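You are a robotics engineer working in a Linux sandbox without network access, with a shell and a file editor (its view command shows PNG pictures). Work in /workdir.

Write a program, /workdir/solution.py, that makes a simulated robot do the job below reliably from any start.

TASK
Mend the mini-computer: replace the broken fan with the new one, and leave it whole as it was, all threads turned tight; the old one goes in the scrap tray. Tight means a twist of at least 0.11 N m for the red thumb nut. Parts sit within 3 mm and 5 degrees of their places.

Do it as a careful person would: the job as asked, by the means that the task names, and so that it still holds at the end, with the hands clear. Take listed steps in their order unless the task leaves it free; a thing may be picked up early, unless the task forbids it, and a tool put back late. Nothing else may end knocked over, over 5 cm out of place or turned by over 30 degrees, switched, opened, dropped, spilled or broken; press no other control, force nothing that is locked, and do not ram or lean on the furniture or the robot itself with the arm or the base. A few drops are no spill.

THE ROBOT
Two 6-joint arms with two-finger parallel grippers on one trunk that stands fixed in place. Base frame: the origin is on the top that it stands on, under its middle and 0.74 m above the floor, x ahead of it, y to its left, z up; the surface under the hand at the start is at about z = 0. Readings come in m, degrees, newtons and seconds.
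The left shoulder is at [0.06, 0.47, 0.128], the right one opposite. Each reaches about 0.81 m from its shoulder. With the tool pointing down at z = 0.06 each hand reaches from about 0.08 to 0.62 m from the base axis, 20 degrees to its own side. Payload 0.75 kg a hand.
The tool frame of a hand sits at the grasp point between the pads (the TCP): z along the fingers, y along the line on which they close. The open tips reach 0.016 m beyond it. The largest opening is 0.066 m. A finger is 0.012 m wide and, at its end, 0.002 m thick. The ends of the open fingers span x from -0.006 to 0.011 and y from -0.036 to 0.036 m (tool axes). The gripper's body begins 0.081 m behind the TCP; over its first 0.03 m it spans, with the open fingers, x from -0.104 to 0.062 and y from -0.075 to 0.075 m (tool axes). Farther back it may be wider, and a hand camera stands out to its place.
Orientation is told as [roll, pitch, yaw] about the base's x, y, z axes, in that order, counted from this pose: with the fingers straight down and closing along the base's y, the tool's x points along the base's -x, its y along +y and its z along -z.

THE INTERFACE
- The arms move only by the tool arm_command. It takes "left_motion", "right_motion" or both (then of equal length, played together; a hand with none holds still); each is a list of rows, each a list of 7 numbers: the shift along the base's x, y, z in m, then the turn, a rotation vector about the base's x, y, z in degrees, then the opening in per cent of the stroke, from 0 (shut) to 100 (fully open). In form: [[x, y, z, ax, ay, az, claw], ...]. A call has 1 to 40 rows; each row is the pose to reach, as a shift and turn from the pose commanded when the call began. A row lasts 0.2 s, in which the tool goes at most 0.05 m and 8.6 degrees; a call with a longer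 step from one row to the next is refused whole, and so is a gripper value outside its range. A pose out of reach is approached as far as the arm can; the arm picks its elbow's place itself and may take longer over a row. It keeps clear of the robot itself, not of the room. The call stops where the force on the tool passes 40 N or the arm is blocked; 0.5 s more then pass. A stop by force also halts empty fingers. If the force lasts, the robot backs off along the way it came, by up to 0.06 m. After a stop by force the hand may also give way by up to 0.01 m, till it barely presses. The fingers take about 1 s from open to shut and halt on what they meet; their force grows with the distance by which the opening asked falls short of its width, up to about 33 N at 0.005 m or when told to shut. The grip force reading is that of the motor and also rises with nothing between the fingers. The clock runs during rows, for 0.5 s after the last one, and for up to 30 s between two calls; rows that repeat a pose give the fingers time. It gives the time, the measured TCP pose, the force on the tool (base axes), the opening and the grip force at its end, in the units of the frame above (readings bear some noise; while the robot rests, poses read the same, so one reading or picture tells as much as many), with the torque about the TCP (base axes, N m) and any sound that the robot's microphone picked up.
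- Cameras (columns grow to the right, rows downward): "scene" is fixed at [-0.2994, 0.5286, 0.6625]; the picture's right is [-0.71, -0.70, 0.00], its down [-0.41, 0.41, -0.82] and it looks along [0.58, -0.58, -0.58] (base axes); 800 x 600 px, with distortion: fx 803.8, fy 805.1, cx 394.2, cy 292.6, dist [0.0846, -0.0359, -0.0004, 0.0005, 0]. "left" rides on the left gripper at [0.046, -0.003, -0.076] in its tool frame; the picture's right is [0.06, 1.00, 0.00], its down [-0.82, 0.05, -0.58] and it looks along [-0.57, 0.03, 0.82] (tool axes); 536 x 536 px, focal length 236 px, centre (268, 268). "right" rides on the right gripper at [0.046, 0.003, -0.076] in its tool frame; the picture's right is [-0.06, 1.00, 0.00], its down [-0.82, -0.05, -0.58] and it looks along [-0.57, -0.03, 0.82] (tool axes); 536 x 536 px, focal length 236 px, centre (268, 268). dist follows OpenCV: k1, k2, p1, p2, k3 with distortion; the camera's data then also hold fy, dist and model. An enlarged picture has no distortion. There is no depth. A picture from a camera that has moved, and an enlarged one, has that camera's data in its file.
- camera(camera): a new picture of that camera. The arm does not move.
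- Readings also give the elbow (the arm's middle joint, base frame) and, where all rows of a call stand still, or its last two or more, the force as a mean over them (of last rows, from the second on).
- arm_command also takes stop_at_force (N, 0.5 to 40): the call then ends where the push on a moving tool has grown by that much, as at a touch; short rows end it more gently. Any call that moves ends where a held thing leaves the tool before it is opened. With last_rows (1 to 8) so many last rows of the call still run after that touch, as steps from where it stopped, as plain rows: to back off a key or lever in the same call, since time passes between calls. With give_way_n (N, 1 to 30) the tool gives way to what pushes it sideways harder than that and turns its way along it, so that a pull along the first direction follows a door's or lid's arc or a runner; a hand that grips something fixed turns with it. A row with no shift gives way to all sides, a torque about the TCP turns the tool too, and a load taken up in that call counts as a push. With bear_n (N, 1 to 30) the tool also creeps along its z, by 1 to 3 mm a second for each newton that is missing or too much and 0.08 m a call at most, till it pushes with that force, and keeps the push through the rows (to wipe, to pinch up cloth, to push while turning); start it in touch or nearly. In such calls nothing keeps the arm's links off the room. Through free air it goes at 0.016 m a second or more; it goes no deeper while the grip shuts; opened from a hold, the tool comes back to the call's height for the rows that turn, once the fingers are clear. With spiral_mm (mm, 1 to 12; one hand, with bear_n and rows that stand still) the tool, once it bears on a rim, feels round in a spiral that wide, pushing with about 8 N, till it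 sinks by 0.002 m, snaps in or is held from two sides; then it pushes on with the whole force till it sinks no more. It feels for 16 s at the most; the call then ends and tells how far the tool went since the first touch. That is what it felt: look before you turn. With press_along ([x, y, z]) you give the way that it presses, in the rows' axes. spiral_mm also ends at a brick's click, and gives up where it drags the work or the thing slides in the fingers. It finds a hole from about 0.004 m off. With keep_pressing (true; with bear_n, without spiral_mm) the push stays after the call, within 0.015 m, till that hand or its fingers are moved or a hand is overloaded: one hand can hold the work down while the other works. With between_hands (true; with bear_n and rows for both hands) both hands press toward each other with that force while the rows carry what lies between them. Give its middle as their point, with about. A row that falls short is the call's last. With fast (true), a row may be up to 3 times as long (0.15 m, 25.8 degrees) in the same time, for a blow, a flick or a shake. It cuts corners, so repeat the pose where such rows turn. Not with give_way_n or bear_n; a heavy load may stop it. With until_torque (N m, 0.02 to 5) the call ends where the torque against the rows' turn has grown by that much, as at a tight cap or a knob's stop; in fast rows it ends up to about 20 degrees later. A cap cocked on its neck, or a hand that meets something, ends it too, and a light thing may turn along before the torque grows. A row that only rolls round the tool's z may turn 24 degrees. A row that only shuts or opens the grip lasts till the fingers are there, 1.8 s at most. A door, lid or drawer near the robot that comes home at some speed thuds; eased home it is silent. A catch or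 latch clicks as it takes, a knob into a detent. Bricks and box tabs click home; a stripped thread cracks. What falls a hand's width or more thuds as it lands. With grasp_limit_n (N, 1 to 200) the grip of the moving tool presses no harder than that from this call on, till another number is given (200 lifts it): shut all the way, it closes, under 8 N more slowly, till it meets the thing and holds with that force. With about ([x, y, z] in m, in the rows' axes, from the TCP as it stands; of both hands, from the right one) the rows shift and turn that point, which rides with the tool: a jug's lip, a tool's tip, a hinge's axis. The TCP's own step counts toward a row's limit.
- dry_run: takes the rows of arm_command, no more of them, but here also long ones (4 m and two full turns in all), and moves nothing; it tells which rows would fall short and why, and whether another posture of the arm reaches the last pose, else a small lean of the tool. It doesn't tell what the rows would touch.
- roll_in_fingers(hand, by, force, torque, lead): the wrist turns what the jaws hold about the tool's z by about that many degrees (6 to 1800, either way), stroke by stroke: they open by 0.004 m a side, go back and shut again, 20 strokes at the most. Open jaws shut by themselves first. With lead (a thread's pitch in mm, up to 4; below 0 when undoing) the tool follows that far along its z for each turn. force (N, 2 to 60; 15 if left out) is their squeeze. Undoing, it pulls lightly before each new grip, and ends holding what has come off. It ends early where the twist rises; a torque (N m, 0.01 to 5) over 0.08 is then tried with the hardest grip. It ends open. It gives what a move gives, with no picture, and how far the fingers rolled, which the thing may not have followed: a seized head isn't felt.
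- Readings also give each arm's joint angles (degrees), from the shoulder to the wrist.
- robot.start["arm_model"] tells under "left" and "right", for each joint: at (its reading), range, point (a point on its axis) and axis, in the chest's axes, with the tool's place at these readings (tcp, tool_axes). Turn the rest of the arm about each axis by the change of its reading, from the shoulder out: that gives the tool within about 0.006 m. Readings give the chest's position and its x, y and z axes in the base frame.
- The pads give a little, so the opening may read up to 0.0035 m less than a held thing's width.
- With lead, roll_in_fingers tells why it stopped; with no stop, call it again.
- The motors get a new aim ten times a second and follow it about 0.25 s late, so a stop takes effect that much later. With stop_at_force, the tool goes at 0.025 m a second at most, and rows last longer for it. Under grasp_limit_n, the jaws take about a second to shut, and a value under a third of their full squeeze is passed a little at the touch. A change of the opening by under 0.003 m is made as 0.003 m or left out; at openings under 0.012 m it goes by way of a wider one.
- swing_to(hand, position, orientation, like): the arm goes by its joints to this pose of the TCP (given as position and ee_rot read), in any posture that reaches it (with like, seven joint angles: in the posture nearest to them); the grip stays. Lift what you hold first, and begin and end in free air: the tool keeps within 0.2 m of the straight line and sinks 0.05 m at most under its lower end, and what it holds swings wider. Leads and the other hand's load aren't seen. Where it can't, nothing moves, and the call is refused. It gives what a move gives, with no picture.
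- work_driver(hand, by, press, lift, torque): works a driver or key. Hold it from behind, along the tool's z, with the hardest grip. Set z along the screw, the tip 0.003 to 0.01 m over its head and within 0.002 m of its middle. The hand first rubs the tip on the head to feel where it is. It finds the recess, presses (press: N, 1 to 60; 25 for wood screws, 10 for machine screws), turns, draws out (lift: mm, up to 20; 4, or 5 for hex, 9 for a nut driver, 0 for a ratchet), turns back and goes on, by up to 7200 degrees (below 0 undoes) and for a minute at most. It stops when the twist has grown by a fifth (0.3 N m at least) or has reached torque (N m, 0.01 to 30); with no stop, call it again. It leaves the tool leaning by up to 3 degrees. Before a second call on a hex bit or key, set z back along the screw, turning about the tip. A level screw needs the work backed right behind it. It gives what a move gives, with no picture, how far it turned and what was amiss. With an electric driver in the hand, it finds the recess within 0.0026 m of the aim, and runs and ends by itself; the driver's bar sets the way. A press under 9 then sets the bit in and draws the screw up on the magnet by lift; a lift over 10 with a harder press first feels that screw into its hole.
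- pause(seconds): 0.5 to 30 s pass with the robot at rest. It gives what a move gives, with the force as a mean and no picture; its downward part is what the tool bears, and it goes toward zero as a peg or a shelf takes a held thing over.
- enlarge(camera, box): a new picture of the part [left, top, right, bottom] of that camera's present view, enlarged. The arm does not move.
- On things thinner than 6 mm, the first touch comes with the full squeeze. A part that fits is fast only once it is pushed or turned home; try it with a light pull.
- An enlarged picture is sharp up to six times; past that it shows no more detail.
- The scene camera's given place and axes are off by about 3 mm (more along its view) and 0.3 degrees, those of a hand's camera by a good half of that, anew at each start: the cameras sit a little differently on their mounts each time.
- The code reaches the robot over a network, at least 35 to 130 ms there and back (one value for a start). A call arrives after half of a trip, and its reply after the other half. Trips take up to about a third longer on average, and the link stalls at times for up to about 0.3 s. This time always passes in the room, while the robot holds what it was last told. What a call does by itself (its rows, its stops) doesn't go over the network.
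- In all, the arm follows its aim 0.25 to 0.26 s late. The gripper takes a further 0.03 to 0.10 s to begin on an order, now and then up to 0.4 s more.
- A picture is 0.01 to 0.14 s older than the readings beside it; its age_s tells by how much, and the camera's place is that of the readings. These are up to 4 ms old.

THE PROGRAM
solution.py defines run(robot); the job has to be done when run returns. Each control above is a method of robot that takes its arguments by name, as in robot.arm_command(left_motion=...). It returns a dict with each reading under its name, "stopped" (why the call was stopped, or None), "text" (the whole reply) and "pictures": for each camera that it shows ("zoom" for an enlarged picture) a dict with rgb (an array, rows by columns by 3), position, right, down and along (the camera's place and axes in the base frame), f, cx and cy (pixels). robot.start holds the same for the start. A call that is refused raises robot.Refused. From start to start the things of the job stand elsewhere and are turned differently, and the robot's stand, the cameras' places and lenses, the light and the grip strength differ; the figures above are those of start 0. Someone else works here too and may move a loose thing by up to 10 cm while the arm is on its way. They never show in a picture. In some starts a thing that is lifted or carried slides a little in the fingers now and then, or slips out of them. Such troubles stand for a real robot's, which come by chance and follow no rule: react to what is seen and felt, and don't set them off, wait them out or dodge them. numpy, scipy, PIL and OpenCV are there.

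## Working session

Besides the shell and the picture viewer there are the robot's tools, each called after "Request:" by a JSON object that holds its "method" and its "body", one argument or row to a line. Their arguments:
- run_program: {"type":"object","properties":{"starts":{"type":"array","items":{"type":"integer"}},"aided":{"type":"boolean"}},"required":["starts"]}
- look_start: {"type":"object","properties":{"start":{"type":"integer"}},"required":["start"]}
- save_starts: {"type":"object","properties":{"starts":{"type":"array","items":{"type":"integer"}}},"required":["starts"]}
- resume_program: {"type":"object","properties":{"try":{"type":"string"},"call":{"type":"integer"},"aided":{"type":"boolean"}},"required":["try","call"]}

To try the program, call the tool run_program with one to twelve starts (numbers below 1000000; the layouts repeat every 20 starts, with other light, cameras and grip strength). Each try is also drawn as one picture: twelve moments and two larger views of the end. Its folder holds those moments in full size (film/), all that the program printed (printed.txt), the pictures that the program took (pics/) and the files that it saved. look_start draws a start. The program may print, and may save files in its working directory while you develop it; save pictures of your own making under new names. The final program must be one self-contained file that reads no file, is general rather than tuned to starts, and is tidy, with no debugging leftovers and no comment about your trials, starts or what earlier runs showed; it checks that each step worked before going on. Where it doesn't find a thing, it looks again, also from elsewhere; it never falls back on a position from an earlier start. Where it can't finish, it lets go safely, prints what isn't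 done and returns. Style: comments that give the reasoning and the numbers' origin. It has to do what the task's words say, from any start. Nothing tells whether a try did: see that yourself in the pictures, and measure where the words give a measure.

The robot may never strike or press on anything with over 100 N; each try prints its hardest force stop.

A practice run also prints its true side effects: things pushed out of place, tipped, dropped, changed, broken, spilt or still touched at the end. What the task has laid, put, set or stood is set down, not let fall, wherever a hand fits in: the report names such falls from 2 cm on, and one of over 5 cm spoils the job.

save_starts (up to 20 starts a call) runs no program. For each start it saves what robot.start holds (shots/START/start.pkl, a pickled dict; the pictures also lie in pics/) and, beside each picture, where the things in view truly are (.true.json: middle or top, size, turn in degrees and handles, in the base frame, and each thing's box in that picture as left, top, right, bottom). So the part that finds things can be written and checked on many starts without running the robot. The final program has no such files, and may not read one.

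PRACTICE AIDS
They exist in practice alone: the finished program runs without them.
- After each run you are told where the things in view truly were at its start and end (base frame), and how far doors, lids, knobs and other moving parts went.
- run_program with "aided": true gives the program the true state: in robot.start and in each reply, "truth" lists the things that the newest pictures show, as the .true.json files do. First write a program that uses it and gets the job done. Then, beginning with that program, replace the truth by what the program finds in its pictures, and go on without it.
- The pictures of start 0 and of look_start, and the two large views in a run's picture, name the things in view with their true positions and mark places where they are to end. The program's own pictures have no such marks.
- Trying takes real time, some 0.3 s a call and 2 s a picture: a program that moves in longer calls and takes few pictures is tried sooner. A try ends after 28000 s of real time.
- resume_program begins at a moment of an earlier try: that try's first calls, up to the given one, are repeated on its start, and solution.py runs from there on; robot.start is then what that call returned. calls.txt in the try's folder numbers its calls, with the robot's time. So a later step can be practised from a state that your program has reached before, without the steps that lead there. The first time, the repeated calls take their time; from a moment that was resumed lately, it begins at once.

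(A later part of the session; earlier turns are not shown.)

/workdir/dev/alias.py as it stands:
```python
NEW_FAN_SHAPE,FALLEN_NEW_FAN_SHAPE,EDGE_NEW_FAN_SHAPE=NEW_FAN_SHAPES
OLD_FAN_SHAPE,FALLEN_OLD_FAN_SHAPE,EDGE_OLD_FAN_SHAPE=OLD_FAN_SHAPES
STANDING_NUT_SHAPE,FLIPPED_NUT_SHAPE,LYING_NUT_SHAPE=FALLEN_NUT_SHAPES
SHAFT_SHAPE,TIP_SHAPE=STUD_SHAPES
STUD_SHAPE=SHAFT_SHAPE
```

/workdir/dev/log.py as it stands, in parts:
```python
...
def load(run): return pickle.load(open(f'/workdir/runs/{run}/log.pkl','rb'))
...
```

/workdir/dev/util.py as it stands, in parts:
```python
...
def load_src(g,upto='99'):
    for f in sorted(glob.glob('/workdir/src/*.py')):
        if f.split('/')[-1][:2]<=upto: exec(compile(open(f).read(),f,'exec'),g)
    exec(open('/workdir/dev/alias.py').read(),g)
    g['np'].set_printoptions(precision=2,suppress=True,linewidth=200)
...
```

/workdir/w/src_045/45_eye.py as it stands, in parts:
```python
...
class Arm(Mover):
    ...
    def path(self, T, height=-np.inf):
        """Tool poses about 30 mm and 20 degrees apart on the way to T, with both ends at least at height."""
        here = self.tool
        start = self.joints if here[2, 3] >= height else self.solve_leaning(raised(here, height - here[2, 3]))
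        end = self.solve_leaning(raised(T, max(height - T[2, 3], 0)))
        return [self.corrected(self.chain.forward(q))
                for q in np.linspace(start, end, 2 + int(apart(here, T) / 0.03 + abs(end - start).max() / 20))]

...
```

Request:
{"method": "run_program", "body": {
  "starts": [528,529,530,531,532,533,534,535,536,537,538,539]
}}

```text
start 528: the program ran to its end; ended at 1331 s after 991 calls; force stops 0; side effects: none; picture: runs/045_start528/film.png
truly, at the start (base frame, m): mini-computer middle [0.206, 0.099, 0.027], turned -94.0 degrees; air duct middle [0.206, 0.099, 0.041], turned -94.0 degrees; computer lid middle [0.206, 0.099, 0.051], turned -94.0 degrees; new fan middle [0.167, -0.115, 0.006], turned 160.0 degrees; red thumb nut middle [0.152, 0.16, 0.052], turned -94.0 degrees; red thumb nut middle [0.26, 0.037, 0.052], turned -94.0 degrees; broken fan middle [0.206, 0.099, 0.03], turned -94.0 degrees; scrap tray top [0.29, -0.205, 0.004], turned -23.0 degrees; repair leaflet middle [0.568, -0.074, 0.133], turned -83.0 degrees; scrap tray middle [0.29, -0.205, 0.013], turned -23.0 degrees; hard drive middle [0.305, -0.384, 0.058], turned -90.0 degrees; server fan middle [0.405, -0.403, 0.048], turned -90.0 degrees; hard drive middle [0.305, -0.428, 0.058], turned -90.0 degrees
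truly, at the end (base frame, m): mini-computer middle [0.206, 0.099, 0.027], turned -91.0 degrees; air duct middle [0.207, 0.098, 0.041], turned -91.0 degrees; computer lid middle [0.206, 0.098, 0.051], turned -92.0 degrees; new fan middle [0.206, 0.099, 0.03], turned 179.0 degrees; red thumb nut middle [0.15, 0.158, 0.052], turned 127.0 degrees; red thumb nut middle [0.263, 0.039, 0.052], turned 160.0 degrees; broken fan middle [0.292, -0.204, 0.01], turned 156.0 degrees; scrap tray top [0.291, -0.204, 0.004], turned -23.0 degrees; hard drive middle [0.305, -0.428, 0.058], turned -90.0 degrees; hard drive middle [0.305, -0.384, 0.058], turned -90.0 degrees; hard drive middle [0.305, -0.472, 0.058], turned -90.0 degrees; hard drive middle [0.305, -0.516, 0.058], turned -90.0 degrees; controller card middle [0.211, -0.45, 0.037], turned -90.0 degrees; server fan middle [0.405, -0.403, 0.048], turned -90.0 degrees; dust screen middle [0.405, -0.497, 0.056], turned -90.0 degrees; drive holder middle [0.317, -0.45, 0.012], turned -90.0 degrees
While taking off the first nut: the left arm was stopped (stopped in row 7 (left hand): the held thing left the tool; the commanded pose is now the measured one).
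While taking off the first nut: the left arm was stopped (stopped in row 7 (left hand): the held thing left the tool; the commanded pose is now the measured one).
While scrapping the broken fan: the case isn't between the fingers.
While fitting the new fan: the new fan isn't between the fingers.
The fan is replaced.

start 529: the program ran to its end; ended at 1321 s after 1002 calls; force stops 0; side effects: none; picture: runs/045_start529/film.png
truly, at the start (base frame, m): mini-computer middle [0.304, 0.112, 0.027], turned -128.0 degrees; air duct middle [0.304, 0.112, 0.041], turned -128.0 degrees; computer lid middle [0.304, 0.112, 0.051], turned -128.0 degrees; new fan middle [0.423, -0.15, 0.006], turned -113.0 degrees; red thumb nut middle [0.294, 0.194, 0.052], turned -128.0 degrees; red thumb nut middle [0.314, 0.031, 0.052], turned -128.0 degrees; broken fan middle [0.304, 0.112, 0.03], turned -128.0 degrees; scrap tray top [0.244, -0.204, 0.004], turned 94.0 degrees; scrap tray middle [0.244, -0.204, 0.013], turned 94.0 degrees; repair leaflet middle [0.633, -0.075, 0.133], turned -89.0 degrees; hard drive middle [0.355, -0.334, 0.058], turned -90.0 degrees; server fan middle [0.455, -0.353, 0.048], turned -90.0 degrees; hard drive middle [0.355, -0.378, 0.058], turned -90.0 degrees; controller card middle [0.261, -0.4, 0.037], turned -90.0 degrees; hard drive middle [0.355, -0.422, 0.058], turned -90.0 degrees; drive holder middle [0.367, -0.4, 0.012], turned -90.0 degrees
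truly, at the end (base frame, m): mini-computer middle [0.299, 0.118, 0.027], turned -127.0 degrees; air duct middle [0.3, 0.118, 0.041], turned -127.0 degrees; computer lid middle [0.3, 0.118, 0.051], turned -127.0 degrees; new fan middle [0.299, 0.118, 0.03], turned -37.0 degrees; red thumb nut middle [0.288, 0.2, 0.052], turned -88.0 degrees; red thumb nut middle [0.311, 0.037, 0.052], turned 39.0 degrees; broken fan middle [0.245, -0.203, 0.01], turned 94.0 degrees; scrap tray top [0.245, -0.203, 0.004], turned 94.0 degrees; hard drive middle [0.355, -0.422, 0.058], turned -90.0 degrees; hard drive middle [0.355, -0.466, 0.058], turned -90.0 degrees; hard drive middle [0.355, -0.378, 0.058], turned -90.0 degrees; controller card middle [0.261, -0.4, 0.037], turned -90.0 degrees; hard drive middle [0.355, -0.334, 0.058], turned -90.0 degrees; dust screen middle [0.455, -0.447, 0.056], turned -90.0 degrees; drive holder middle [0.367, -0.4, 0.012], turned -90.0 degrees; server fan middle [0.455, -0.353, 0.048], turned -90.0 degrees
The fan is replaced.

start 530: the program ran to its end; ended at 1296 s after 1079 calls; force stops 0; side effects: none; picture: runs/045_start530/film.png
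truly, at the start (base frame, m): mini-computer middle [0.264, 0.093, 0.027], turned -174.0 degrees; air duct middle [0.264, 0.093, 0.041], turned -174.0 degrees; computer lid middle [0.264, 0.093, 0.051], turned -174.0 degrees; new fan middle [0.17, -0.137, 0.006], turned -142.0 degrees; red thumb nut middle [0.316, 0.156, 0.052], turned -174.0 degrees; red thumb nut middle [0.212, 0.029, 0.052], turned -174.0 degrees; broken fan middle [0.264, 0.093, 0.03], turned -174.0 degrees; scrap tray top [0.363, -0.058, 0.004], turned -84.0 degrees; scrap tray middle [0.363, -0.058, 0.013], turned -84.0 degrees; hard drive middle [0.355, -0.234, 0.058], turned -90.0 degrees; hard drive middle [0.355, -0.278, 0.058], turned -90.0 degrees; server fan middle [0.455, -0.253, 0.048], turned -90.0 degrees; controller card middle [0.261, -0.3, 0.037], turned -90.0 degrees; hard drive middle [0.355, -0.322, 0.058], turned -90.0 degrees; drive holder middle [0.368, -0.3, 0.012], turned -90.0 degrees; hard drive middle [0.355, -0.366, 0.058], turned -90.0 degrees
truly, at the end (base frame, m): mini-computer middle [0.261, 0.096, 0.027], turned -175.0 degrees; air duct middle [0.262, 0.096, 0.041], turned -175.0 degrees; computer lid middle [0.262, 0.096, 0.051], turned -174.0 degrees; new fan middle [0.261, 0.096, 0.03], turned -85.0 degrees; red thumb nut middle [0.209, 0.033, 0.052], turned 23.0 degrees; broken fan middle [0.364, -0.057, 0.01], turned 96.0 degrees; scrap tray top [0.363, -0.058, 0.004], turned -84.0 degrees; hard drive middle [0.355, -0.366, 0.058], turned -90.0 degrees; hard drive middle [0.355, -0.322, 0.058], turned -90.0 degrees; controller card middle [0.261, -0.3, 0.037], turned -90.0 degrees; hard drive middle [0.355, -0.278, 0.058], turned -90.0 degrees;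 drive comb middle [0.25, -0.475, 0.008], turned -90.0 degrees; server frame middle [0.38, -0.505, 0.068], turned -90.0 degrees; dust screen middle [0.455, -0.347, 0.056], turned -90.0 degrees; hard drive middle [0.355, -0.234, 0.058], turned -90.0 degrees; drive holder middle [0.368, -0.3, 0.012], turned -90.0 degrees
The fan is replaced.

start 531: the program ran to its end; ended at 1193 s after 998 calls; force stops 0; side effects: none; picture: runs/045_start531/film.png
truly, at the start (base frame, m): mini-computer middle [0.365, 0.049, 0.027], turned -120.0 degrees; air duct middle [0.365, 0.049, 0.041], turned -120.0 degrees; computer lid middle [0.365, 0.049, 0.051], turned -120.0 degrees; new fan middle [0.193, -0.065, 0.006], turned 76.0 degrees; red thumb nut middle [0.344, 0.128, 0.052], turned -120.0 degrees; red thumb nut middle [0.386, -0.031, 0.052], turned -120.0 degrees; broken fan middle [0.365, 0.049, 0.03], turned -120.0 degrees; scrap tray top [0.387, -0.151, 0.004], turned 155.0 degrees; scrap tray middle [0.387, -0.151, 0.013], turned 155.0 degrees; hard drive middle [0.355, -0.284, 0.058], turned -90.0 degrees; hard drive middle [0.355, -0.328, 0.058], turned -90.0 degrees; server fan middle [0.455, -0.303, 0.048], turned -90.0 degrees; hard drive middle [0.355, -0.372, 0.058], turned -90.0 degrees; controller card middle [0.261, -0.35, 0.037], turned -90.0 degrees; drive holder middle [0.368, -0.35, 0.012], turned -90.0 degrees; repair leaflet middle [0.603, -0.002, 0.133], turned -85.0 degrees
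truly, at the end (base frame, m): mini-computer middle [0.356, 0.049, 0.027], turned -125.0 degrees; air duct middle [0.356, 0.049, 0.041], turned -125.0 degrees; computer lid middle [0.356, 0.049, 0.051], turned -125.0 degrees; new fan middle [0.356, 0.049, 0.03], turned 145.0 degrees; red thumb nut middle [0.342, 0.13, 0.052], turned -52.0 degrees; red thumb nut middle [0.37, -0.032, 0.052], turned -21.0 degrees; broken fan middle [0.388, -0.151, 0.01], turned 154.0 degrees; scrap tray top [0.388, -0.151, 0.004], turned 155.0 degrees; hard drive middle [0.355, -0.416, 0.058], turned -90.0 degrees; hard drive middle [0.355, -0.372, 0.058], turned -90.0 degrees; hard drive middle [0.355, -0.328, 0.058], turned -90.0 degrees; controller card middle [0.261, -0.35, 0.037], turned -90.0 degrees; hard drive middle [0.355, -0.284, 0.058], turned -90.0 degrees; dust screen middle [0.455, -0.397, 0.056], turned -90.0 degrees; drive holder middle [0.368, -0.35, 0.012], turned -90.0 degrees; drive comb middle [0.25, -0.525, 0.008], turned -90.0 degrees
The fan is replaced.

start 532: the program ran to its end; ended at 1125 s after 955 calls; force stops 0; side effects: none; picture: runs/045_start532/film.png
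truly, at the start (base frame, m): mini-computer middle [0.322, 0.097, 0.027], turned -102.0 degrees; air duct middle [0.322, 0.097, 0.041], turned -102.0 degrees; computer lid middle [0.322, 0.097, 0.051], turned -102.0 degrees; new fan middle [0.158, 0.002, 0.006], turned 57.0 degrees; red thumb nut middle [0.277, 0.166, 0.052], turned -102.0 degrees; red thumb nut middle [0.367, 0.029, 0.052], turned -102.0 degrees; broken fan middle [0.322, 0.097, 0.03], turned -102.0 degrees; scrap tray top [0.329, -0.126, 0.004], turned -170.0 degrees; scrap tray middle [0.329, -0.126, 0.013], turned -170.0 degrees; hard drive middle [0.305, -0.234, 0.058], turned -90.0 degrees; hard drive middle [0.305, -0.278, 0.058], turned -90.0 degrees; server fan middle [0.405, -0.253, 0.048], turned -90.0 degrees; hard drive middle [0.305, -0.322, 0.058], turned -90.0 degrees; controller card middle [0.211, -0.3, 0.037], turned -90.0 degrees; repair leaflet middle [0.569, 0.058, 0.133], turned -82.0 degrees; drive holder middle [0.318, -0.3, 0.012], turned -90.0 degrees
truly, at the end (base frame, m): mini-computer middle [0.319, 0.102, 0.027], turned -102.0 degrees; air duct middle [0.318, 0.102, 0.041], turned -102.0 degrees; computer lid middle [0.319, 0.102, 0.051], turned -102.0 degrees; new fan middle [0.319, 0.102, 0.03], turned 78.0 degrees; red thumb nut middle [0.274, 0.171, 0.052], turned -17.0 degrees; red thumb nut middle [0.363, 0.033, 0.052], turned 157.0 degrees; broken fan middle [0.33, -0.126, 0.01], turned -80.0 degrees; scrap tray top [0.33, -0.126, 0.004], turned -170.0 degrees; hard drive middle [0.305, -0.366, 0.058], turned -90.0 degrees; hard drive middle [0.305, -0.322, 0.058], turned -90.0 degrees; dust screen middle [0.405, -0.347, 0.056], turned -90.0 degrees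; server frame middle [0.33, -0.505, 0.068], turned -90.0 degrees; hard drive middle [0.305, -0.278, 0.058], turned -90.0 degrees; controller card middle [0.211, -0.3, 0.037], turned -90.0 degrees; drive comb middle [0.2, -0.475, 0.008], turned -90.0 degrees; hard drive middle [0.305, -0.234, 0.058], turned -90.0 degrees
The fan is replaced.

start 533: the program ran to its end; ended at 1133 s after 929 calls; force stops 0; side effects: none; picture: runs/045_start533/film.png
truly, at the start (base frame, m): mini-computer middle [0.252, -0.011, 0.027], turned -73.0 degrees; air duct middle [0.252, -0.011, 0.041], turned -73.0 degrees; computer lid middle [0.252, -0.011, 0.051], turned -73.0 degrees; new fan middle [0.315, -0.155, 0.006], turned -10.0 degrees; red thumb nut middle [0.179, 0.028, 0.052], turned -73.0 degrees; red thumb nut middle [0.324, -0.049, 0.052], turned -73.0 degrees; broken fan middle [0.252, -0.011, 0.03], turned -73.0 degrees; scrap tray top [0.219, 0.189, 0.004], turned 166.0 degrees; hard drive middle [0.355, -0.284, 0.058], turned -90.0 degrees; scrap tray middle [0.219, 0.189, 0.013], turned 166.0 degrees; hard drive middle [0.355, -0.328, 0.058], turned -90.0 degrees; server fan middle [0.455, -0.303, 0.048], turned -90.0 degrees; repair leaflet middle [0.612, 0.053, 0.133], turned -87.0 degrees; hard drive middle [0.355, -0.372, 0.058], turned -90.0 degrees; controller card middle [0.261, -0.35, 0.037], turned -90.0 degrees; drive holder middle [0.368, -0.35, 0.012], turned -90.0 degrees
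truly, at the end (base frame, m): mini-computer middle [0.249, -0.011, 0.027], turned -78.0 degrees; air duct middle [0.249, -0.011, 0.041], turned -79.0 degrees; computer lid middle [0.248, -0.012, 0.051], turned -78.0 degrees; new fan middle [0.249, -0.011, 0.03], turned 12.0 degrees; red thumb nut middle [0.18, 0.034, 0.052], turned 20.0 degrees; red thumb nut middle [0.318, -0.056, 0.052], turned 100.0 degrees; broken fan middle [0.22, 0.186, 0.01], turned -105.0 degrees; scrap tray top [0.22, 0.188, 0.004], turned 166.0 degrees; hard drive middle [0.355, -0.416, 0.058], turned -90.0 degrees; hard drive middle [0.355, -0.372, 0.058], turned -90.0 degrees; hard drive middle [0.355, -0.328, 0.058], turned -90.0 degrees; controller card middle [0.261, -0.35, 0.037], turned -90.0 degrees; hard drive middle [0.355, -0.284, 0.058], turned -90.0 degrees; dust screen middle [0.455, -0.397, 0.056], turned -90.0 degrees; drive comb middle [0.25, -0.525, 0.008], turned -90.0 degrees; drive holder middle [0.368, -0.35, 0.012], turned -90.0 degrees
The fan is replaced.

start 534: the program ran to its end; ended at 1068 s after 899 calls; force stops 0; side effects: none; picture: runs/045_start534/film.png
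truly, at the start (base frame, m): mini-computer middle [0.25, 0.075, 0.027], turned -24.0 degrees; air duct middle [0.25, 0.075, 0.041], turned -24.0 degrees; computer lid middle [0.25, 0.075, 0.051], turned -23.0 degrees; new fan middle [0.147, -0.116, 0.006], turned -122.0 degrees; red thumb nut middle [0.174, 0.045, 0.052], turned -24.0 degrees; red thumb nut middle [0.326, 0.105, 0.052], turned -24.0 degrees; broken fan middle [0.25, 0.075, 0.03], turned -24.0 degrees; scrap tray top [0.305, -0.115, 0.004], turned -70.0 degrees; hard drive middle [0.355, -0.234, 0.058], turned -90.0 degrees; scrap tray middle [0.305, -0.115, 0.013], turned -70.0 degrees; hard drive middle [0.355, -0.278, 0.058], turned -90.0 degrees; server fan middle [0.455, -0.253, 0.048], turned -90.0 degrees; hard drive middle [0.355, -0.322, 0.058], turned -90.0 degrees; controller card middle [0.261, -0.3, 0.037], turned -90.0 degrees; drive holder middle [0.367, -0.3, 0.012], turned -90.0 degrees; hard drive middle [0.355, -0.366, 0.058], turned -90.0 degrees
truly, at the end (base frame, m): mini-computer middle [0.248, 0.081, 0.027], turned -22.0 degrees; air duct middle [0.248, 0.08, 0.041], turned -22.0 degrees; computer lid middle [0.248, 0.08, 0.051], turned -22.0 degrees; new fan middle [0.248, 0.081, 0.03], turned 158.0 degrees; red thumb nut middle [0.172, 0.049, 0.052], turned 152.0 degrees; red thumb nut middle [0.323, 0.113, 0.052], turned -70.0 degrees; broken fan middle [0.305, -0.116, 0.01], turned 20.0 degrees; scrap tray top [0.305, -0.115, 0.004], turned -70.0 degrees; hard drive middle [0.355, -0.366, 0.058], turned -90.0 degrees; hard drive middle [0.355, -0.322, 0.058], turned -90.0 degrees; controller card middle [0.261, -0.3, 0.037], turned -90.0 degrees; hard drive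 middle [0.355, -0.278, 0.058], turned -90.0 degrees; drive comb middle [0.25, -0.475, 0.008], turned -90.0 degrees; server frame middle [0.38, -0.505, 0.068], turned -90.0 degrees; dust screen middle [0.455, -0.347, 0.056], turned -90.0 degrees; hard drive middle [0.355, -0.234, 0.058], turned -90.0 degrees
The fan is replaced.

start 535: the program ran to its end; ended at 1169 s after 1016 calls; force stops 0; side effects: none; picture: runs/045_start535/film.png
truly, at the start (base frame, m): mini-computer middle [0.312, 0.121, 0.027], turned -177.0 degrees; air duct middle [0.312, 0.121, 0.041], turned -177.0 degrees; computer lid middle [0.312, 0.121, 0.051], turned -177.0 degrees; new fan middle [0.287, -0.036, 0.006], turned 123.0 degrees; red thumb nut middle [0.367, 0.183, 0.052], turned -177.0 degrees; red thumb nut middle [0.258, 0.06, 0.052], turned -177.0 degrees; broken fan middle [0.312, 0.121, 0.03], turned -177.0 degrees; scrap tray top [0.449, -0.056, 0.004], turned -19.0 degrees; hard drive middle [0.355, -0.184, 0.058], turned -90.0 degrees; scrap tray middle [0.449, -0.056, 0.013], turned -19.0 degrees; hard drive middle [0.355, -0.228, 0.058], turned -90.0 degrees; controller card middle [0.261, -0.25, 0.037], turned -90.0 degrees; server fan middle [0.455, -0.203, 0.048], turned -90.0 degrees; hard drive middle [0.355, -0.272, 0.058], turned -90.0 degrees; drive holder middle [0.368, -0.25, 0.012], turned -90.0 degrees; hard drive middle [0.355, -0.316, 0.058], turned -90.0 degrees
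truly, at the end (base frame, m): mini-computer middle [0.309, 0.126, 0.027], turned -175.0 degrees; air duct middle [0.309, 0.125, 0.041], turned -175.0 degrees; computer lid middle [0.309, 0.125, 0.051], turned -175.0 degrees; new fan middle [0.309, 0.126, 0.03], turned 95.0 degrees; red thumb nut middle [0.361, 0.189, 0.052], turned -129.0 degrees; red thumb nut middle [0.256, 0.063, 0.052], turned 50.0 degrees; broken fan middle [0.45, -0.054, 0.01], turned 160.0 degrees; scrap tray top [0.449, -0.055, 0.004], turned -19.0 degrees; hard drive middle [0.355, -0.316, 0.058], turned -90.0 degrees; server frame middle [0.38, -0.455, 0.068], turned -90.0 degrees; drive comb middle [0.25, -0.425, 0.008], turned -90.0 degrees; hard drive middle [0.355, -0.272, 0.058], turned -90.0 degrees; controller card middle [0.261, -0.25, 0.037], turned -90.0 degrees; hard drive middle [0.355, -0.228, 0.058], turned -90.0 degrees; dust screen middle [0.455, -0.297, 0.056], turned -90.0 degrees; drive holder middle [0.368, -0.25, 0.012], turned -90.0 degrees
The fan is replaced.

start 536: the program ran to its end; ended at 1129 s after 937 calls; force stops 0; side effects: none; picture: runs/045_start536/film.png
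truly, at the start (base frame, m): mini-computer middle [0.338, 0.148, 0.027], turned -51.0 degrees; air duct middle [0.338, 0.148, 0.041], turned -51.0 degrees; computer lid middle [0.338, 0.148, 0.051], turned -51.0 degrees; new fan middle [0.137, -0.166, 0.006], turned 85.0 degrees; red thumb nut middle [0.256, 0.156, 0.052], turned -51.0 degrees; red thumb nut middle [0.42, 0.14, 0.052], turned -51.0 degrees; broken fan middle [0.338, 0.148, 0.03], turned -51.0 degrees; scrap tray top [0.332, -0.161, 0.004], turned 108.0 degrees; scrap tray middle [0.332, -0.161, 0.013], turned 108.0 degrees; repair leaflet middle [0.602, -0.039, 0.133], turned -93.0 degrees; hard drive middle [0.355, -0.334, 0.058], turned -90.0 degrees; hard drive middle [0.355, -0.378, 0.058], turned -90.0 degrees; server fan middle [0.455, -0.353, 0.048], turned -90.0 degrees
truly, at the end (base frame, m): mini-computer middle [0.334, 0.153, 0.027], turned -54.0 degrees; air duct middle [0.334, 0.153, 0.041], turned -54.0 degrees; computer lid middle [0.334, 0.153, 0.051], turned -54.0 degrees; new fan middle [0.334, 0.153, 0.03], turned 126.0 degrees; red thumb nut middle [0.253, 0.167, 0.052], turned 53.0 degrees; red thumb nut middle [0.414, 0.14, 0.052], turned -70.0 degrees; broken fan middle [0.334, -0.159, 0.01], turned -71.0 degrees; scrap tray top [0.333, -0.161, 0.004], turned 108.0 degrees; hard drive middle [0.355, -0.422, 0.058], turned -90.0 degrees; hard drive middle [0.355, -0.466, 0.058], turned -90.0 degrees; hard drive middle [0.355, -0.378, 0.058], turned -90.0 degrees; controller card middle [0.261, -0.4, 0.037], turned -90.0 degrees; hard drive middle [0.355, -0.334, 0.058], turned -90.0 degrees; dust screen middle [0.455, -0.447, 0.056], turned -90.0 degrees; drive holder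 middle [0.367, -0.4, 0.012], turned -90.0 degrees; server fan middle [0.455, -0.353, 0.048], turned -90.0 degrees
The fan is replaced.

start 537: the program ran to its end; ended at 1406 s after 1080 calls; force stops 0; side effects: none; picture: runs/045_start537/film.png
truly, at the start (base frame, m): mini-computer middle [0.355, 0.061, 0.027], turned -55.0 degrees; air duct middle [0.355, 0.061, 0.041], turned -55.0 degrees; computer lid middle [0.355, 0.061, 0.051], turned -55.0 degrees; new fan middle [0.135, -0.068, 0.006], turned -49.0 degrees; red thumb nut middle [0.274, 0.075, 0.052], turned -55.0 degrees; red thumb nut middle [0.436, 0.047, 0.052], turned -55.0 degrees; broken fan middle [0.355, 0.061, 0.03], turned -55.0 degrees; scrap tray top [0.377, -0.146, 0.004], turned 163.0 degrees; scrap tray middle [0.377, -0.146, 0.013], turned 163.0 degrees; hard drive middle [0.305, -0.284, 0.058], turned -90.0 degrees; hard drive middle [0.305, -0.328, 0.058], turned -90.0 degrees; server fan middle [0.405, -0.303, 0.048], turned -90.0 degrees; repair leaflet middle [0.575, 0.09, 0.133], turned -93.0 degrees; hard drive middle [0.305, -0.372, 0.058], turned -90.0 degrees; drive holder middle [0.318, -0.35, 0.012], turned -90.0 degrees; controller card middle [0.211, -0.35, 0.037], turned -90.0 degrees
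truly, at the end (base frame, m): mini-computer middle [0.354, 0.065, 0.027], turned -55.0 degrees; air duct middle [0.353, 0.065, 0.041], turned -55.0 degrees; computer lid middle [0.354, 0.064, 0.051], turned -55.0 degrees; new fan middle [0.354, 0.065, 0.03], turned -55.0 degrees; red thumb nut middle [0.273, 0.079, 0.052], turned 65.0 degrees; red thumb nut middle [0.434, 0.051, 0.052], turned -46.0 degrees; broken fan middle [0.381, -0.147, 0.01], turned -17.0 degrees; scrap tray top [0.378, -0.146, 0.004], turned 163.0 degrees; hard drive middle [0.305, -0.416, 0.058], turned -90.0 degrees; hard drive middle [0.305, -0.372, 0.058], turned -90.0 degrees; hard drive middle [0.305, -0.328, 0.058], turned -90.0 degrees; dust screen middle [0.405, -0.397, 0.056], turned -90.0 degrees; hard drive middle [0.305, -0.284, 0.058], turned -90.0 degrees; controller card middle [0.211, -0.35, 0.037], turned -90.0 degrees; drive holder middle [0.318, -0.35, 0.012], turned -90.0 degrees; server fan middle [0.405, -0.303, 0.048], turned -90.0 degrees
While taking off the first nut: the thumb nut slipped out of the fingers.
The fan is replaced.

start 538: the program ran to its end; ended at 1235 s after 933 calls; force stops 0; side effects: none; picture: runs/045_start538/film.png
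truly, at the start (base frame, m): mini-computer middle [0.374, -0.028, 0.027], turned -27.0 degrees; air duct middle [0.374, -0.028, 0.041], turned -27.0 degrees; computer lid middle [0.374, -0.028, 0.051], turned -27.0 degrees; new fan middle [0.203, -0.094, 0.006], turned -29.0 degrees; red thumb nut middle [0.296, -0.052, 0.052], turned -27.0 degrees; red thumb nut middle [0.452, -0.003, 0.052], turned -27.0 degrees; broken fan middle [0.374, -0.028, 0.03], turned -27.0 degrees; scrap tray top [0.362, -0.229, 0.004], turned 95.0 degrees; hard drive middle [0.355, -0.334, 0.058], turned -90.0 degrees; scrap tray middle [0.362, -0.229, 0.013], turned 95.0 degrees; hard drive middle [0.355, -0.378, 0.058], turned -90.0 degrees; repair leaflet middle [0.61, -0.036, 0.133], turned -93.0 degrees; controller card middle [0.261, -0.4, 0.037], turned -90.0 degrees; hard drive middle [0.355, -0.422, 0.058], turned -90.0 degrees; server fan middle [0.455, -0.353, 0.048], turned -90.0 degrees; drive holder middle [0.368, -0.4, 0.012], turned -90.0 degrees
truly, at the end (base frame, m): mini-computer middle [0.391, -0.036, 0.027], turned -29.0 degrees; air duct middle [0.391, -0.036, 0.041], turned -29.0 degrees; computer lid middle [0.392, -0.036, 0.051], turned -29.0 degrees; new fan middle [0.391, -0.036, 0.03], turned -29.0 degrees; red thumb nut middle [0.312, -0.058, 0.052], turned 171.0 degrees; red thumb nut middle [0.47, -0.014, 0.052], turned -54.0 degrees; broken fan middle [0.363, -0.229, 0.01], turned -85.0 degrees; scrap tray top [0.362, -0.229, 0.004], turned 95.0 degrees; hard drive middle [0.355, -0.422, 0.058], turned -90.0 degrees; hard drive middle [0.355, -0.378, 0.058], turned -90.0 degrees; hard drive middle [0.355, -0.466, 0.058], turned -90.0 degrees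; controller card middle [0.261, -0.4, 0.037], turned -90.0 degrees; hard drive middle [0.355, -0.334, 0.058], turned -90.0 degrees; dust screen middle [0.455, -0.447, 0.056], turned -90.0 degrees; drive holder middle [0.368, -0.4, 0.012], turned -90.0 degrees; server fan middle [0.455, -0.353, 0.048], turned -90.0 degrees
The fan is replaced.

start 539: the program ran to its end; ended at 1217 s after 934 calls; force stops 0; side effects: none; picture: runs/045_start539/film.png
truly, at the start (base frame, m): mini-computer middle [0.438, 0.241, 0.027], turned -101.0 degrees; computer lid middle [0.438, 0.241, 0.051], turned -101.0 degrees; new fan middle [0.16, 0.009, 0.006], turned -52.0 degrees; red thumb nut middle [0.392, 0.309, 0.052], turned -101.0 degrees; red thumb nut middle [0.483, 0.173, 0.052], turned -101.0 degrees; broken fan middle [0.438, 0.241, 0.03], turned -101.0 degrees; scrap tray top [0.304, -0.064, 0.004], turned 77.0 degrees; server frame middle [0.38, -0.455, 0.068], turned -90.0 degrees; hard drive middle [0.355, -0.316, 0.058], turned -90.0 degrees; dust screen middle [0.455, -0.297, 0.056], turned -90.0 degrees; front panel middle [0.412, -0.665, 0.064], turned -90.0 degrees; vented panel middle [0.449, -0.665, 0.064], turned -90.0 degrees; hard drive middle [0.355, -0.272, 0.058], turned -90.0 degrees; server leaflet middle [0.644, -0.395, 0.133], turned -90.0 degrees; panel holder middle [0.468, -0.665, 0.014], turned -90.0 degrees; drive holder middle [0.367, -0.25, 0.012], turned -90.0 degrees
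truly, at the end (base frame, m): mini-computer middle [0.433, 0.241, 0.027], turned -102.0 degrees; air duct middle [0.433, 0.241, 0.041], turned -102.0 degrees; computer lid middle [0.434, 0.241, 0.051], turned -102.0 degrees; new fan middle [0.433, 0.241, 0.03], turned -12.0 degrees; red thumb nut middle [0.388, 0.31, 0.052], turned -70.0 degrees; red thumb nut middle [0.478, 0.173, 0.052], turned -167.0 degrees; broken fan middle [0.305, -0.065, 0.01], turned 76.0 degrees; scrap tray top [0.304, -0.065, 0.004], turned 77.0 degrees; hard drive middle [0.355, -0.316, 0.058], turned -90.0 degrees; server frame middle [0.38, -0.455, 0.068], turned -90.0 degrees; drive comb middle [0.25, -0.425, 0.008], turned -90.0 degrees; hard drive middle [0.355, -0.272, 0.058], turned -90.0 degrees; controller card middle [0.261, -0.25, 0.037], turned -90.0 degrees; hard drive middle [0.355, -0.228, 0.058], turned -90.0 degrees; dust screen middle [0.455, -0.297, 0.056], turned -90.0 degrees; drive holder middle [0.367, -0.25, 0.012], turned -90.0 degrees
While taking off the air duct: the air duct slipped out of the fingers.
While tightening the first nut: the thumb nut isn't where it was.
The fan is replaced.
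```

View /workdir/runs/045_start530/film.png

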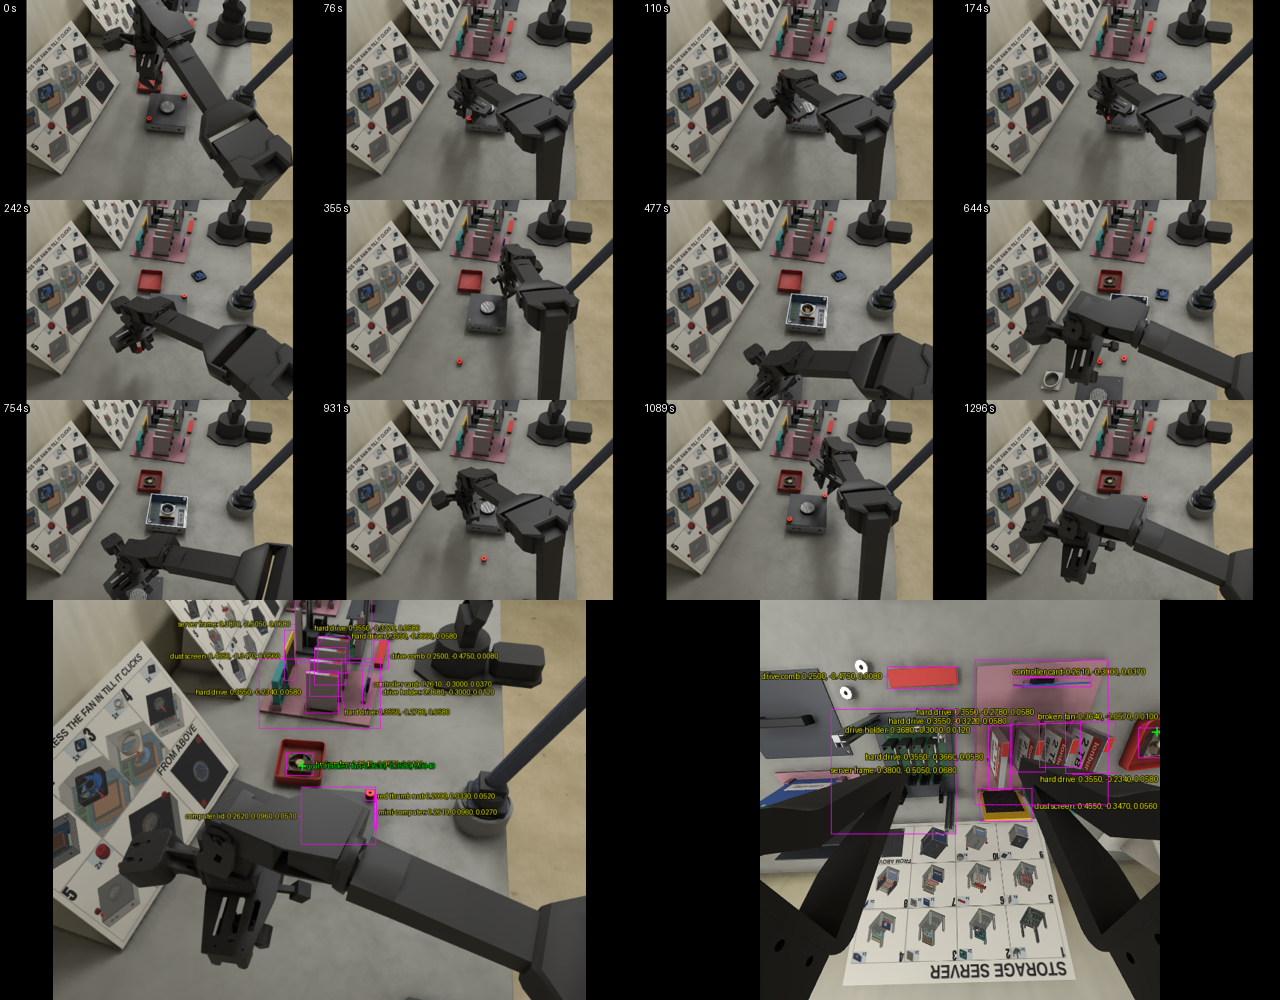

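View /workdir/runs/045_start528/film.png

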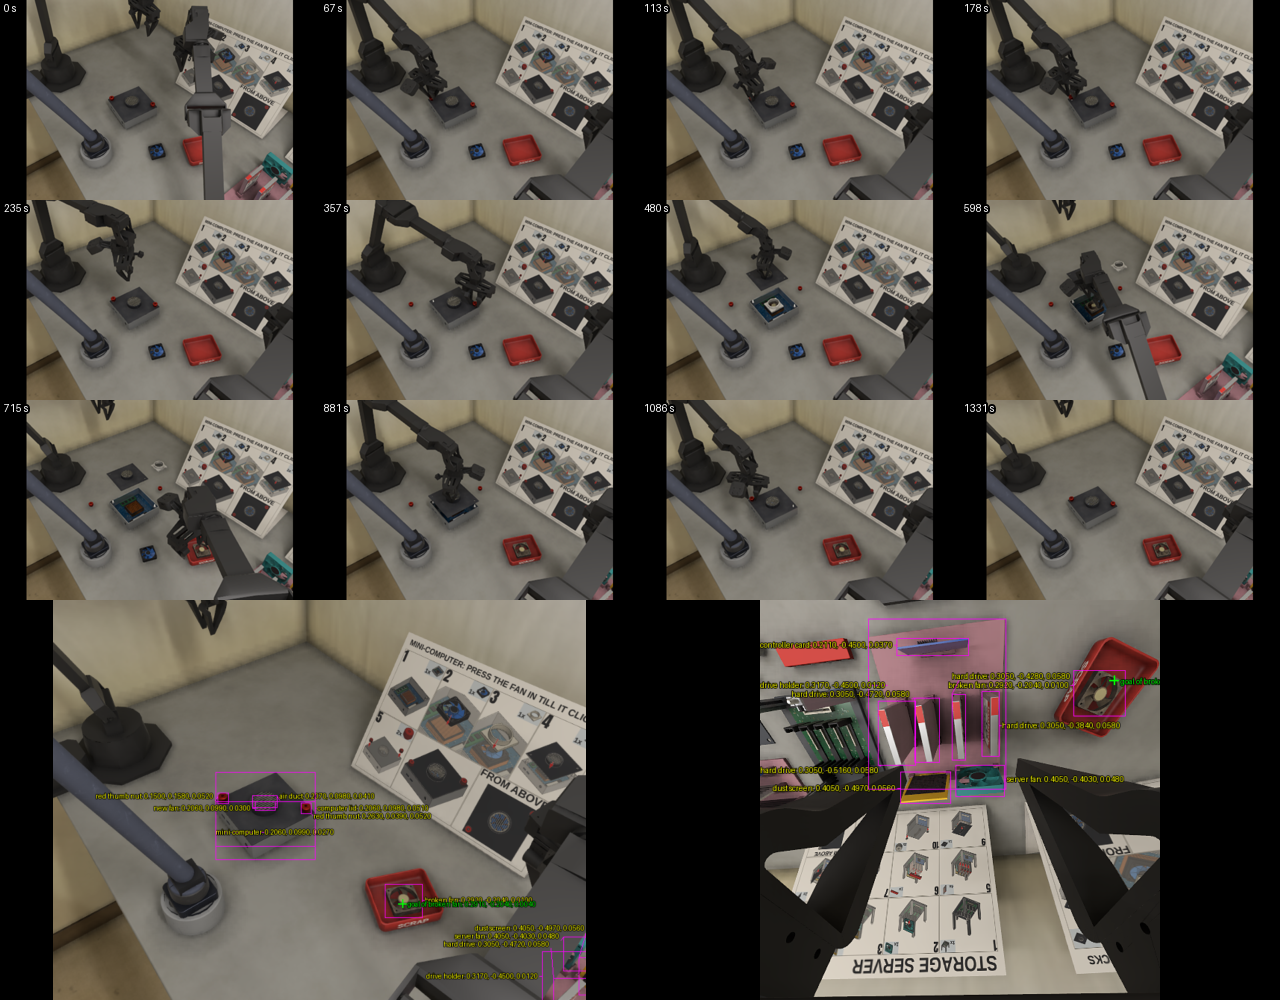

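```bash
cd /workdir; cmp solution.py w/solution_045.py && echo same; ls runs/045_start530/film; ls runs/045_start530/pics | grep png | sort -n | tail -5; for s in 528 537 539; do echo $s; cat runs/045_start$s/printed.txt; done
```

```text
same
00_0s.png
01_76s.png
02_110s.png
03_174s.png
04_242s.png
05_355s.png
06_477s.png
07_644s.png
08_754s.png
09_931s.png
10_1089s.png
11_1296s.png
1082_zoom.png
1097_zoom.png
1104_zoom.png
1111_zoom.png
1121_zoom.png
528
While taking off the first nut: the left arm was stopped (stopped in row 7 (left hand): the held thing left the tool; the commanded pose is now the measured one).
While taking off the first nut: the left arm was stopped (stopped in row 7 (left hand): the held thing left the tool; the commanded pose is now the measured one).
While scrapping the broken fan: the case isn't between the fingers.
While fitting the new fan: the new fan isn't between the fingers.
The fan is replaced.
537
While taking off the first nut: the thumb nut slipped out of the fingers.
The fan is replaced.
539
While taking off the air duct: the air duct slipped out of the fingers.
While tightening the first nut: the thumb nut isn't where it was.
The fan is replaced.
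```

```bash
cd /workdir; export OMP_NUM_THREADS=1; cat > w/o530.py <<'EOF'
import sys,glob,os;sys.path.insert(0,'dev')
from util import *
load_src(globals(),'70');G=globals()
P='runs/045_start530/pics/'
rows=[]
for p in sorted(glob.glob(P+'*.png'),key=lambda p:int(os.path.basename(p).split('_')[0])):
    n=int(os.path.basename(p).split('_')[0])
    if n<780: continue
    j=json.load(open(p[:-4]+'.json'));rows.append((n,os.path.basename(p),np.round(j['position'],3)))
for r in rows: print(*r)
EOF
python3 w/o530.py; grep -n "10[6-9][0-9]\.[0-9] s" runs/045_start530/calls.txt | sed -n '1p;$p'
```

```text
781 781_zoom.png [0.28 0.14 0.14]
790 790_zoom.png [0.28 0.14 0.14]
797 797_zoom.png [0.28 0.14 0.14]
803 803_zoom.png [0.28 0.14 0.14]
810 810_zoom.png [0.27 0.14 0.14]
823 823_zoom.png [0.28 0.14 0.14]
830 830_zoom.png [0.28 0.14 0.14]
837 837_zoom.png [0.28 0.14 0.14]
845 845_zoom.png [0.28 0.14 0.14]
852 852_zoom.png [0.27 0.14 0.14]
861 861_zoom.png [0.27 0.14 0.14]
868 868_zoom.png [0.28 0.14 0.14]
876 876_zoom.png [0.27 0.14 0.14]
883 883_zoom.png [0.27 0.14 0.14]
892 892_zoom.png [0.27 0.14 0.14]
899 899_zoom.png [0.28 0.14 0.14]
906 906_zoom.png [0.28 0.14 0.14]
914 914_zoom.png [0.27 0.14 0.14]
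923 923_left.png [0.28 0.13 0.23]
927 927_zoom.png [0.21 0.3  0.15]
929 929_zoom.png [0.21 0.3  0.12]
936 936_left.png [0.21 0.3  0.12]
939 939_left.png [0.24 0.07 0.18]
940 940_left.png [0.24 0.07 0.18]
943 943_zoom.png [0.24 0.07 0.18]
953 953_left.png [0.24 0.07 0.15]
960 960_left.png [0.23 0.09 0.22]
962 962_zoom.png [0.16 0.03 0.16]
967 967_zoom.png [0.17 0.03 0.14]
972 972_zoom.png [0.17 0.03 0.14]
981 981_zoom.png [0.17 0.03 0.14]
988 988_zoom.png [0.17 0.03 0.14]
997 997_zoom.png [0.17 0.03 0.14]
1011 1011_zoom.png [0.17 0.03 0.14]
1020 1020_zoom.png [0.17 0.03 0.14]
1027 1027_zoom.png [0.17 0.03 0.14]
1036 1036_zoom.png [0.16 0.03 0.14]
1045 1045_zoom.png [0.17 0.03 0.14]
1050 1050_zoom.png [0.17 0.03 0.14]
1057 1057_zoom.png [0.16 0.03 0.14]
1069 1069_zoom.png [0.17 0.03 0.14]
1082 1082_zoom.png [0.16 0.03 0.14]
1097 1097_zoom.png [0.16 0.03 0.14]
1104 1104_zoom.png [0.16 0.03 0.14]
1111 1111_zoom.png [0.16 0.03 0.14]
1121 1121_zoom.png [0.17 0.03 0.14]
880:880 1060.2 s arm_command
915:915 1098.9 s enlarge
```

```bash
cd /workdir; python3 - <<'EOF'
import cv2,numpy as np
P='runs/045_start530/pics/'
ims=[cv2.resize(cv2.imread(P+n+'.png'),(420,420)) for n in ('781_zoom','914_zoom','923_left','967_zoom','1121_zoom','960_left')]
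for im,n in zip(ims,('781 first nut, start','914 first nut, end','923','967 second nut, start','1121 second nut, end','960')): cv2.putText(im,n,(5,410),0,.6,(0,255,255),2)
cv2.imwrite('w/check530.png',np.vstack([np.hstack(ims[:3]),np.hstack(ims[3:])]))
EOF
```

```text
(no output)
```

View /workdir/w/check530.png

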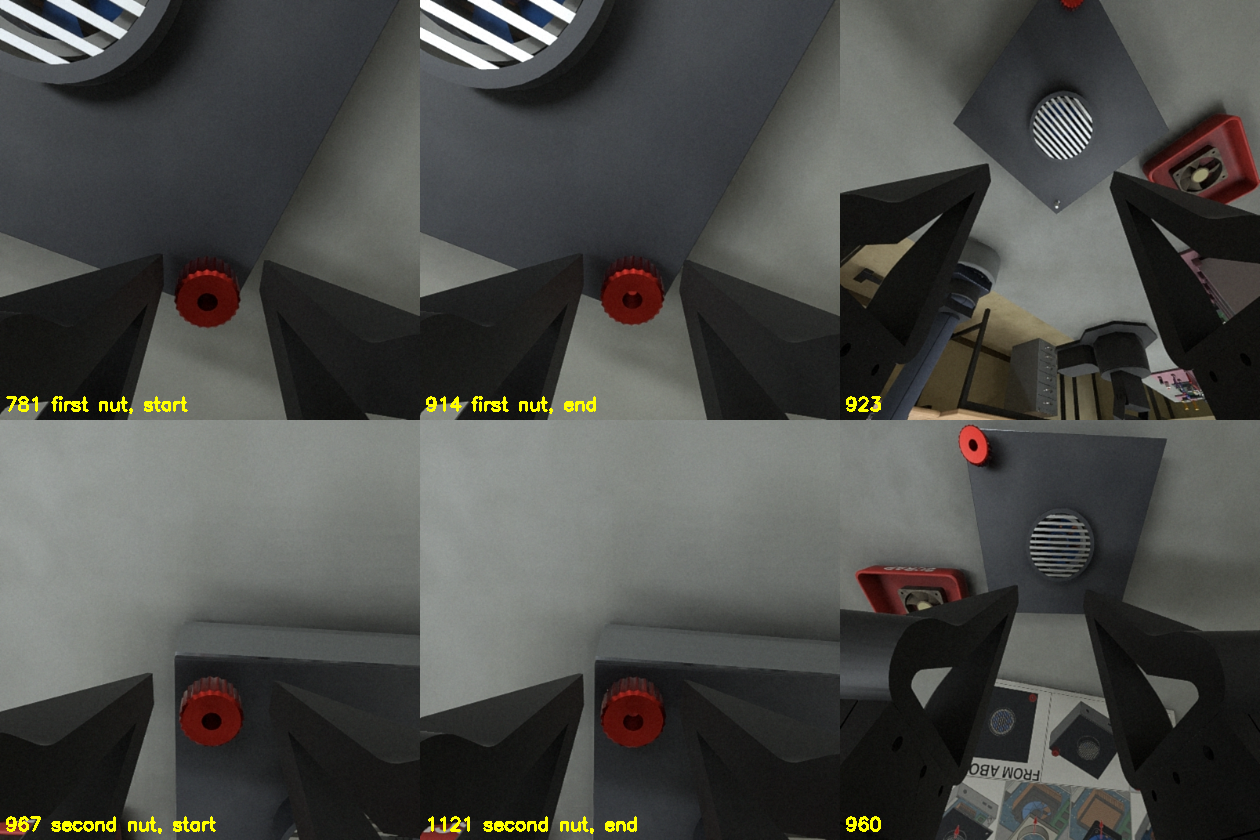

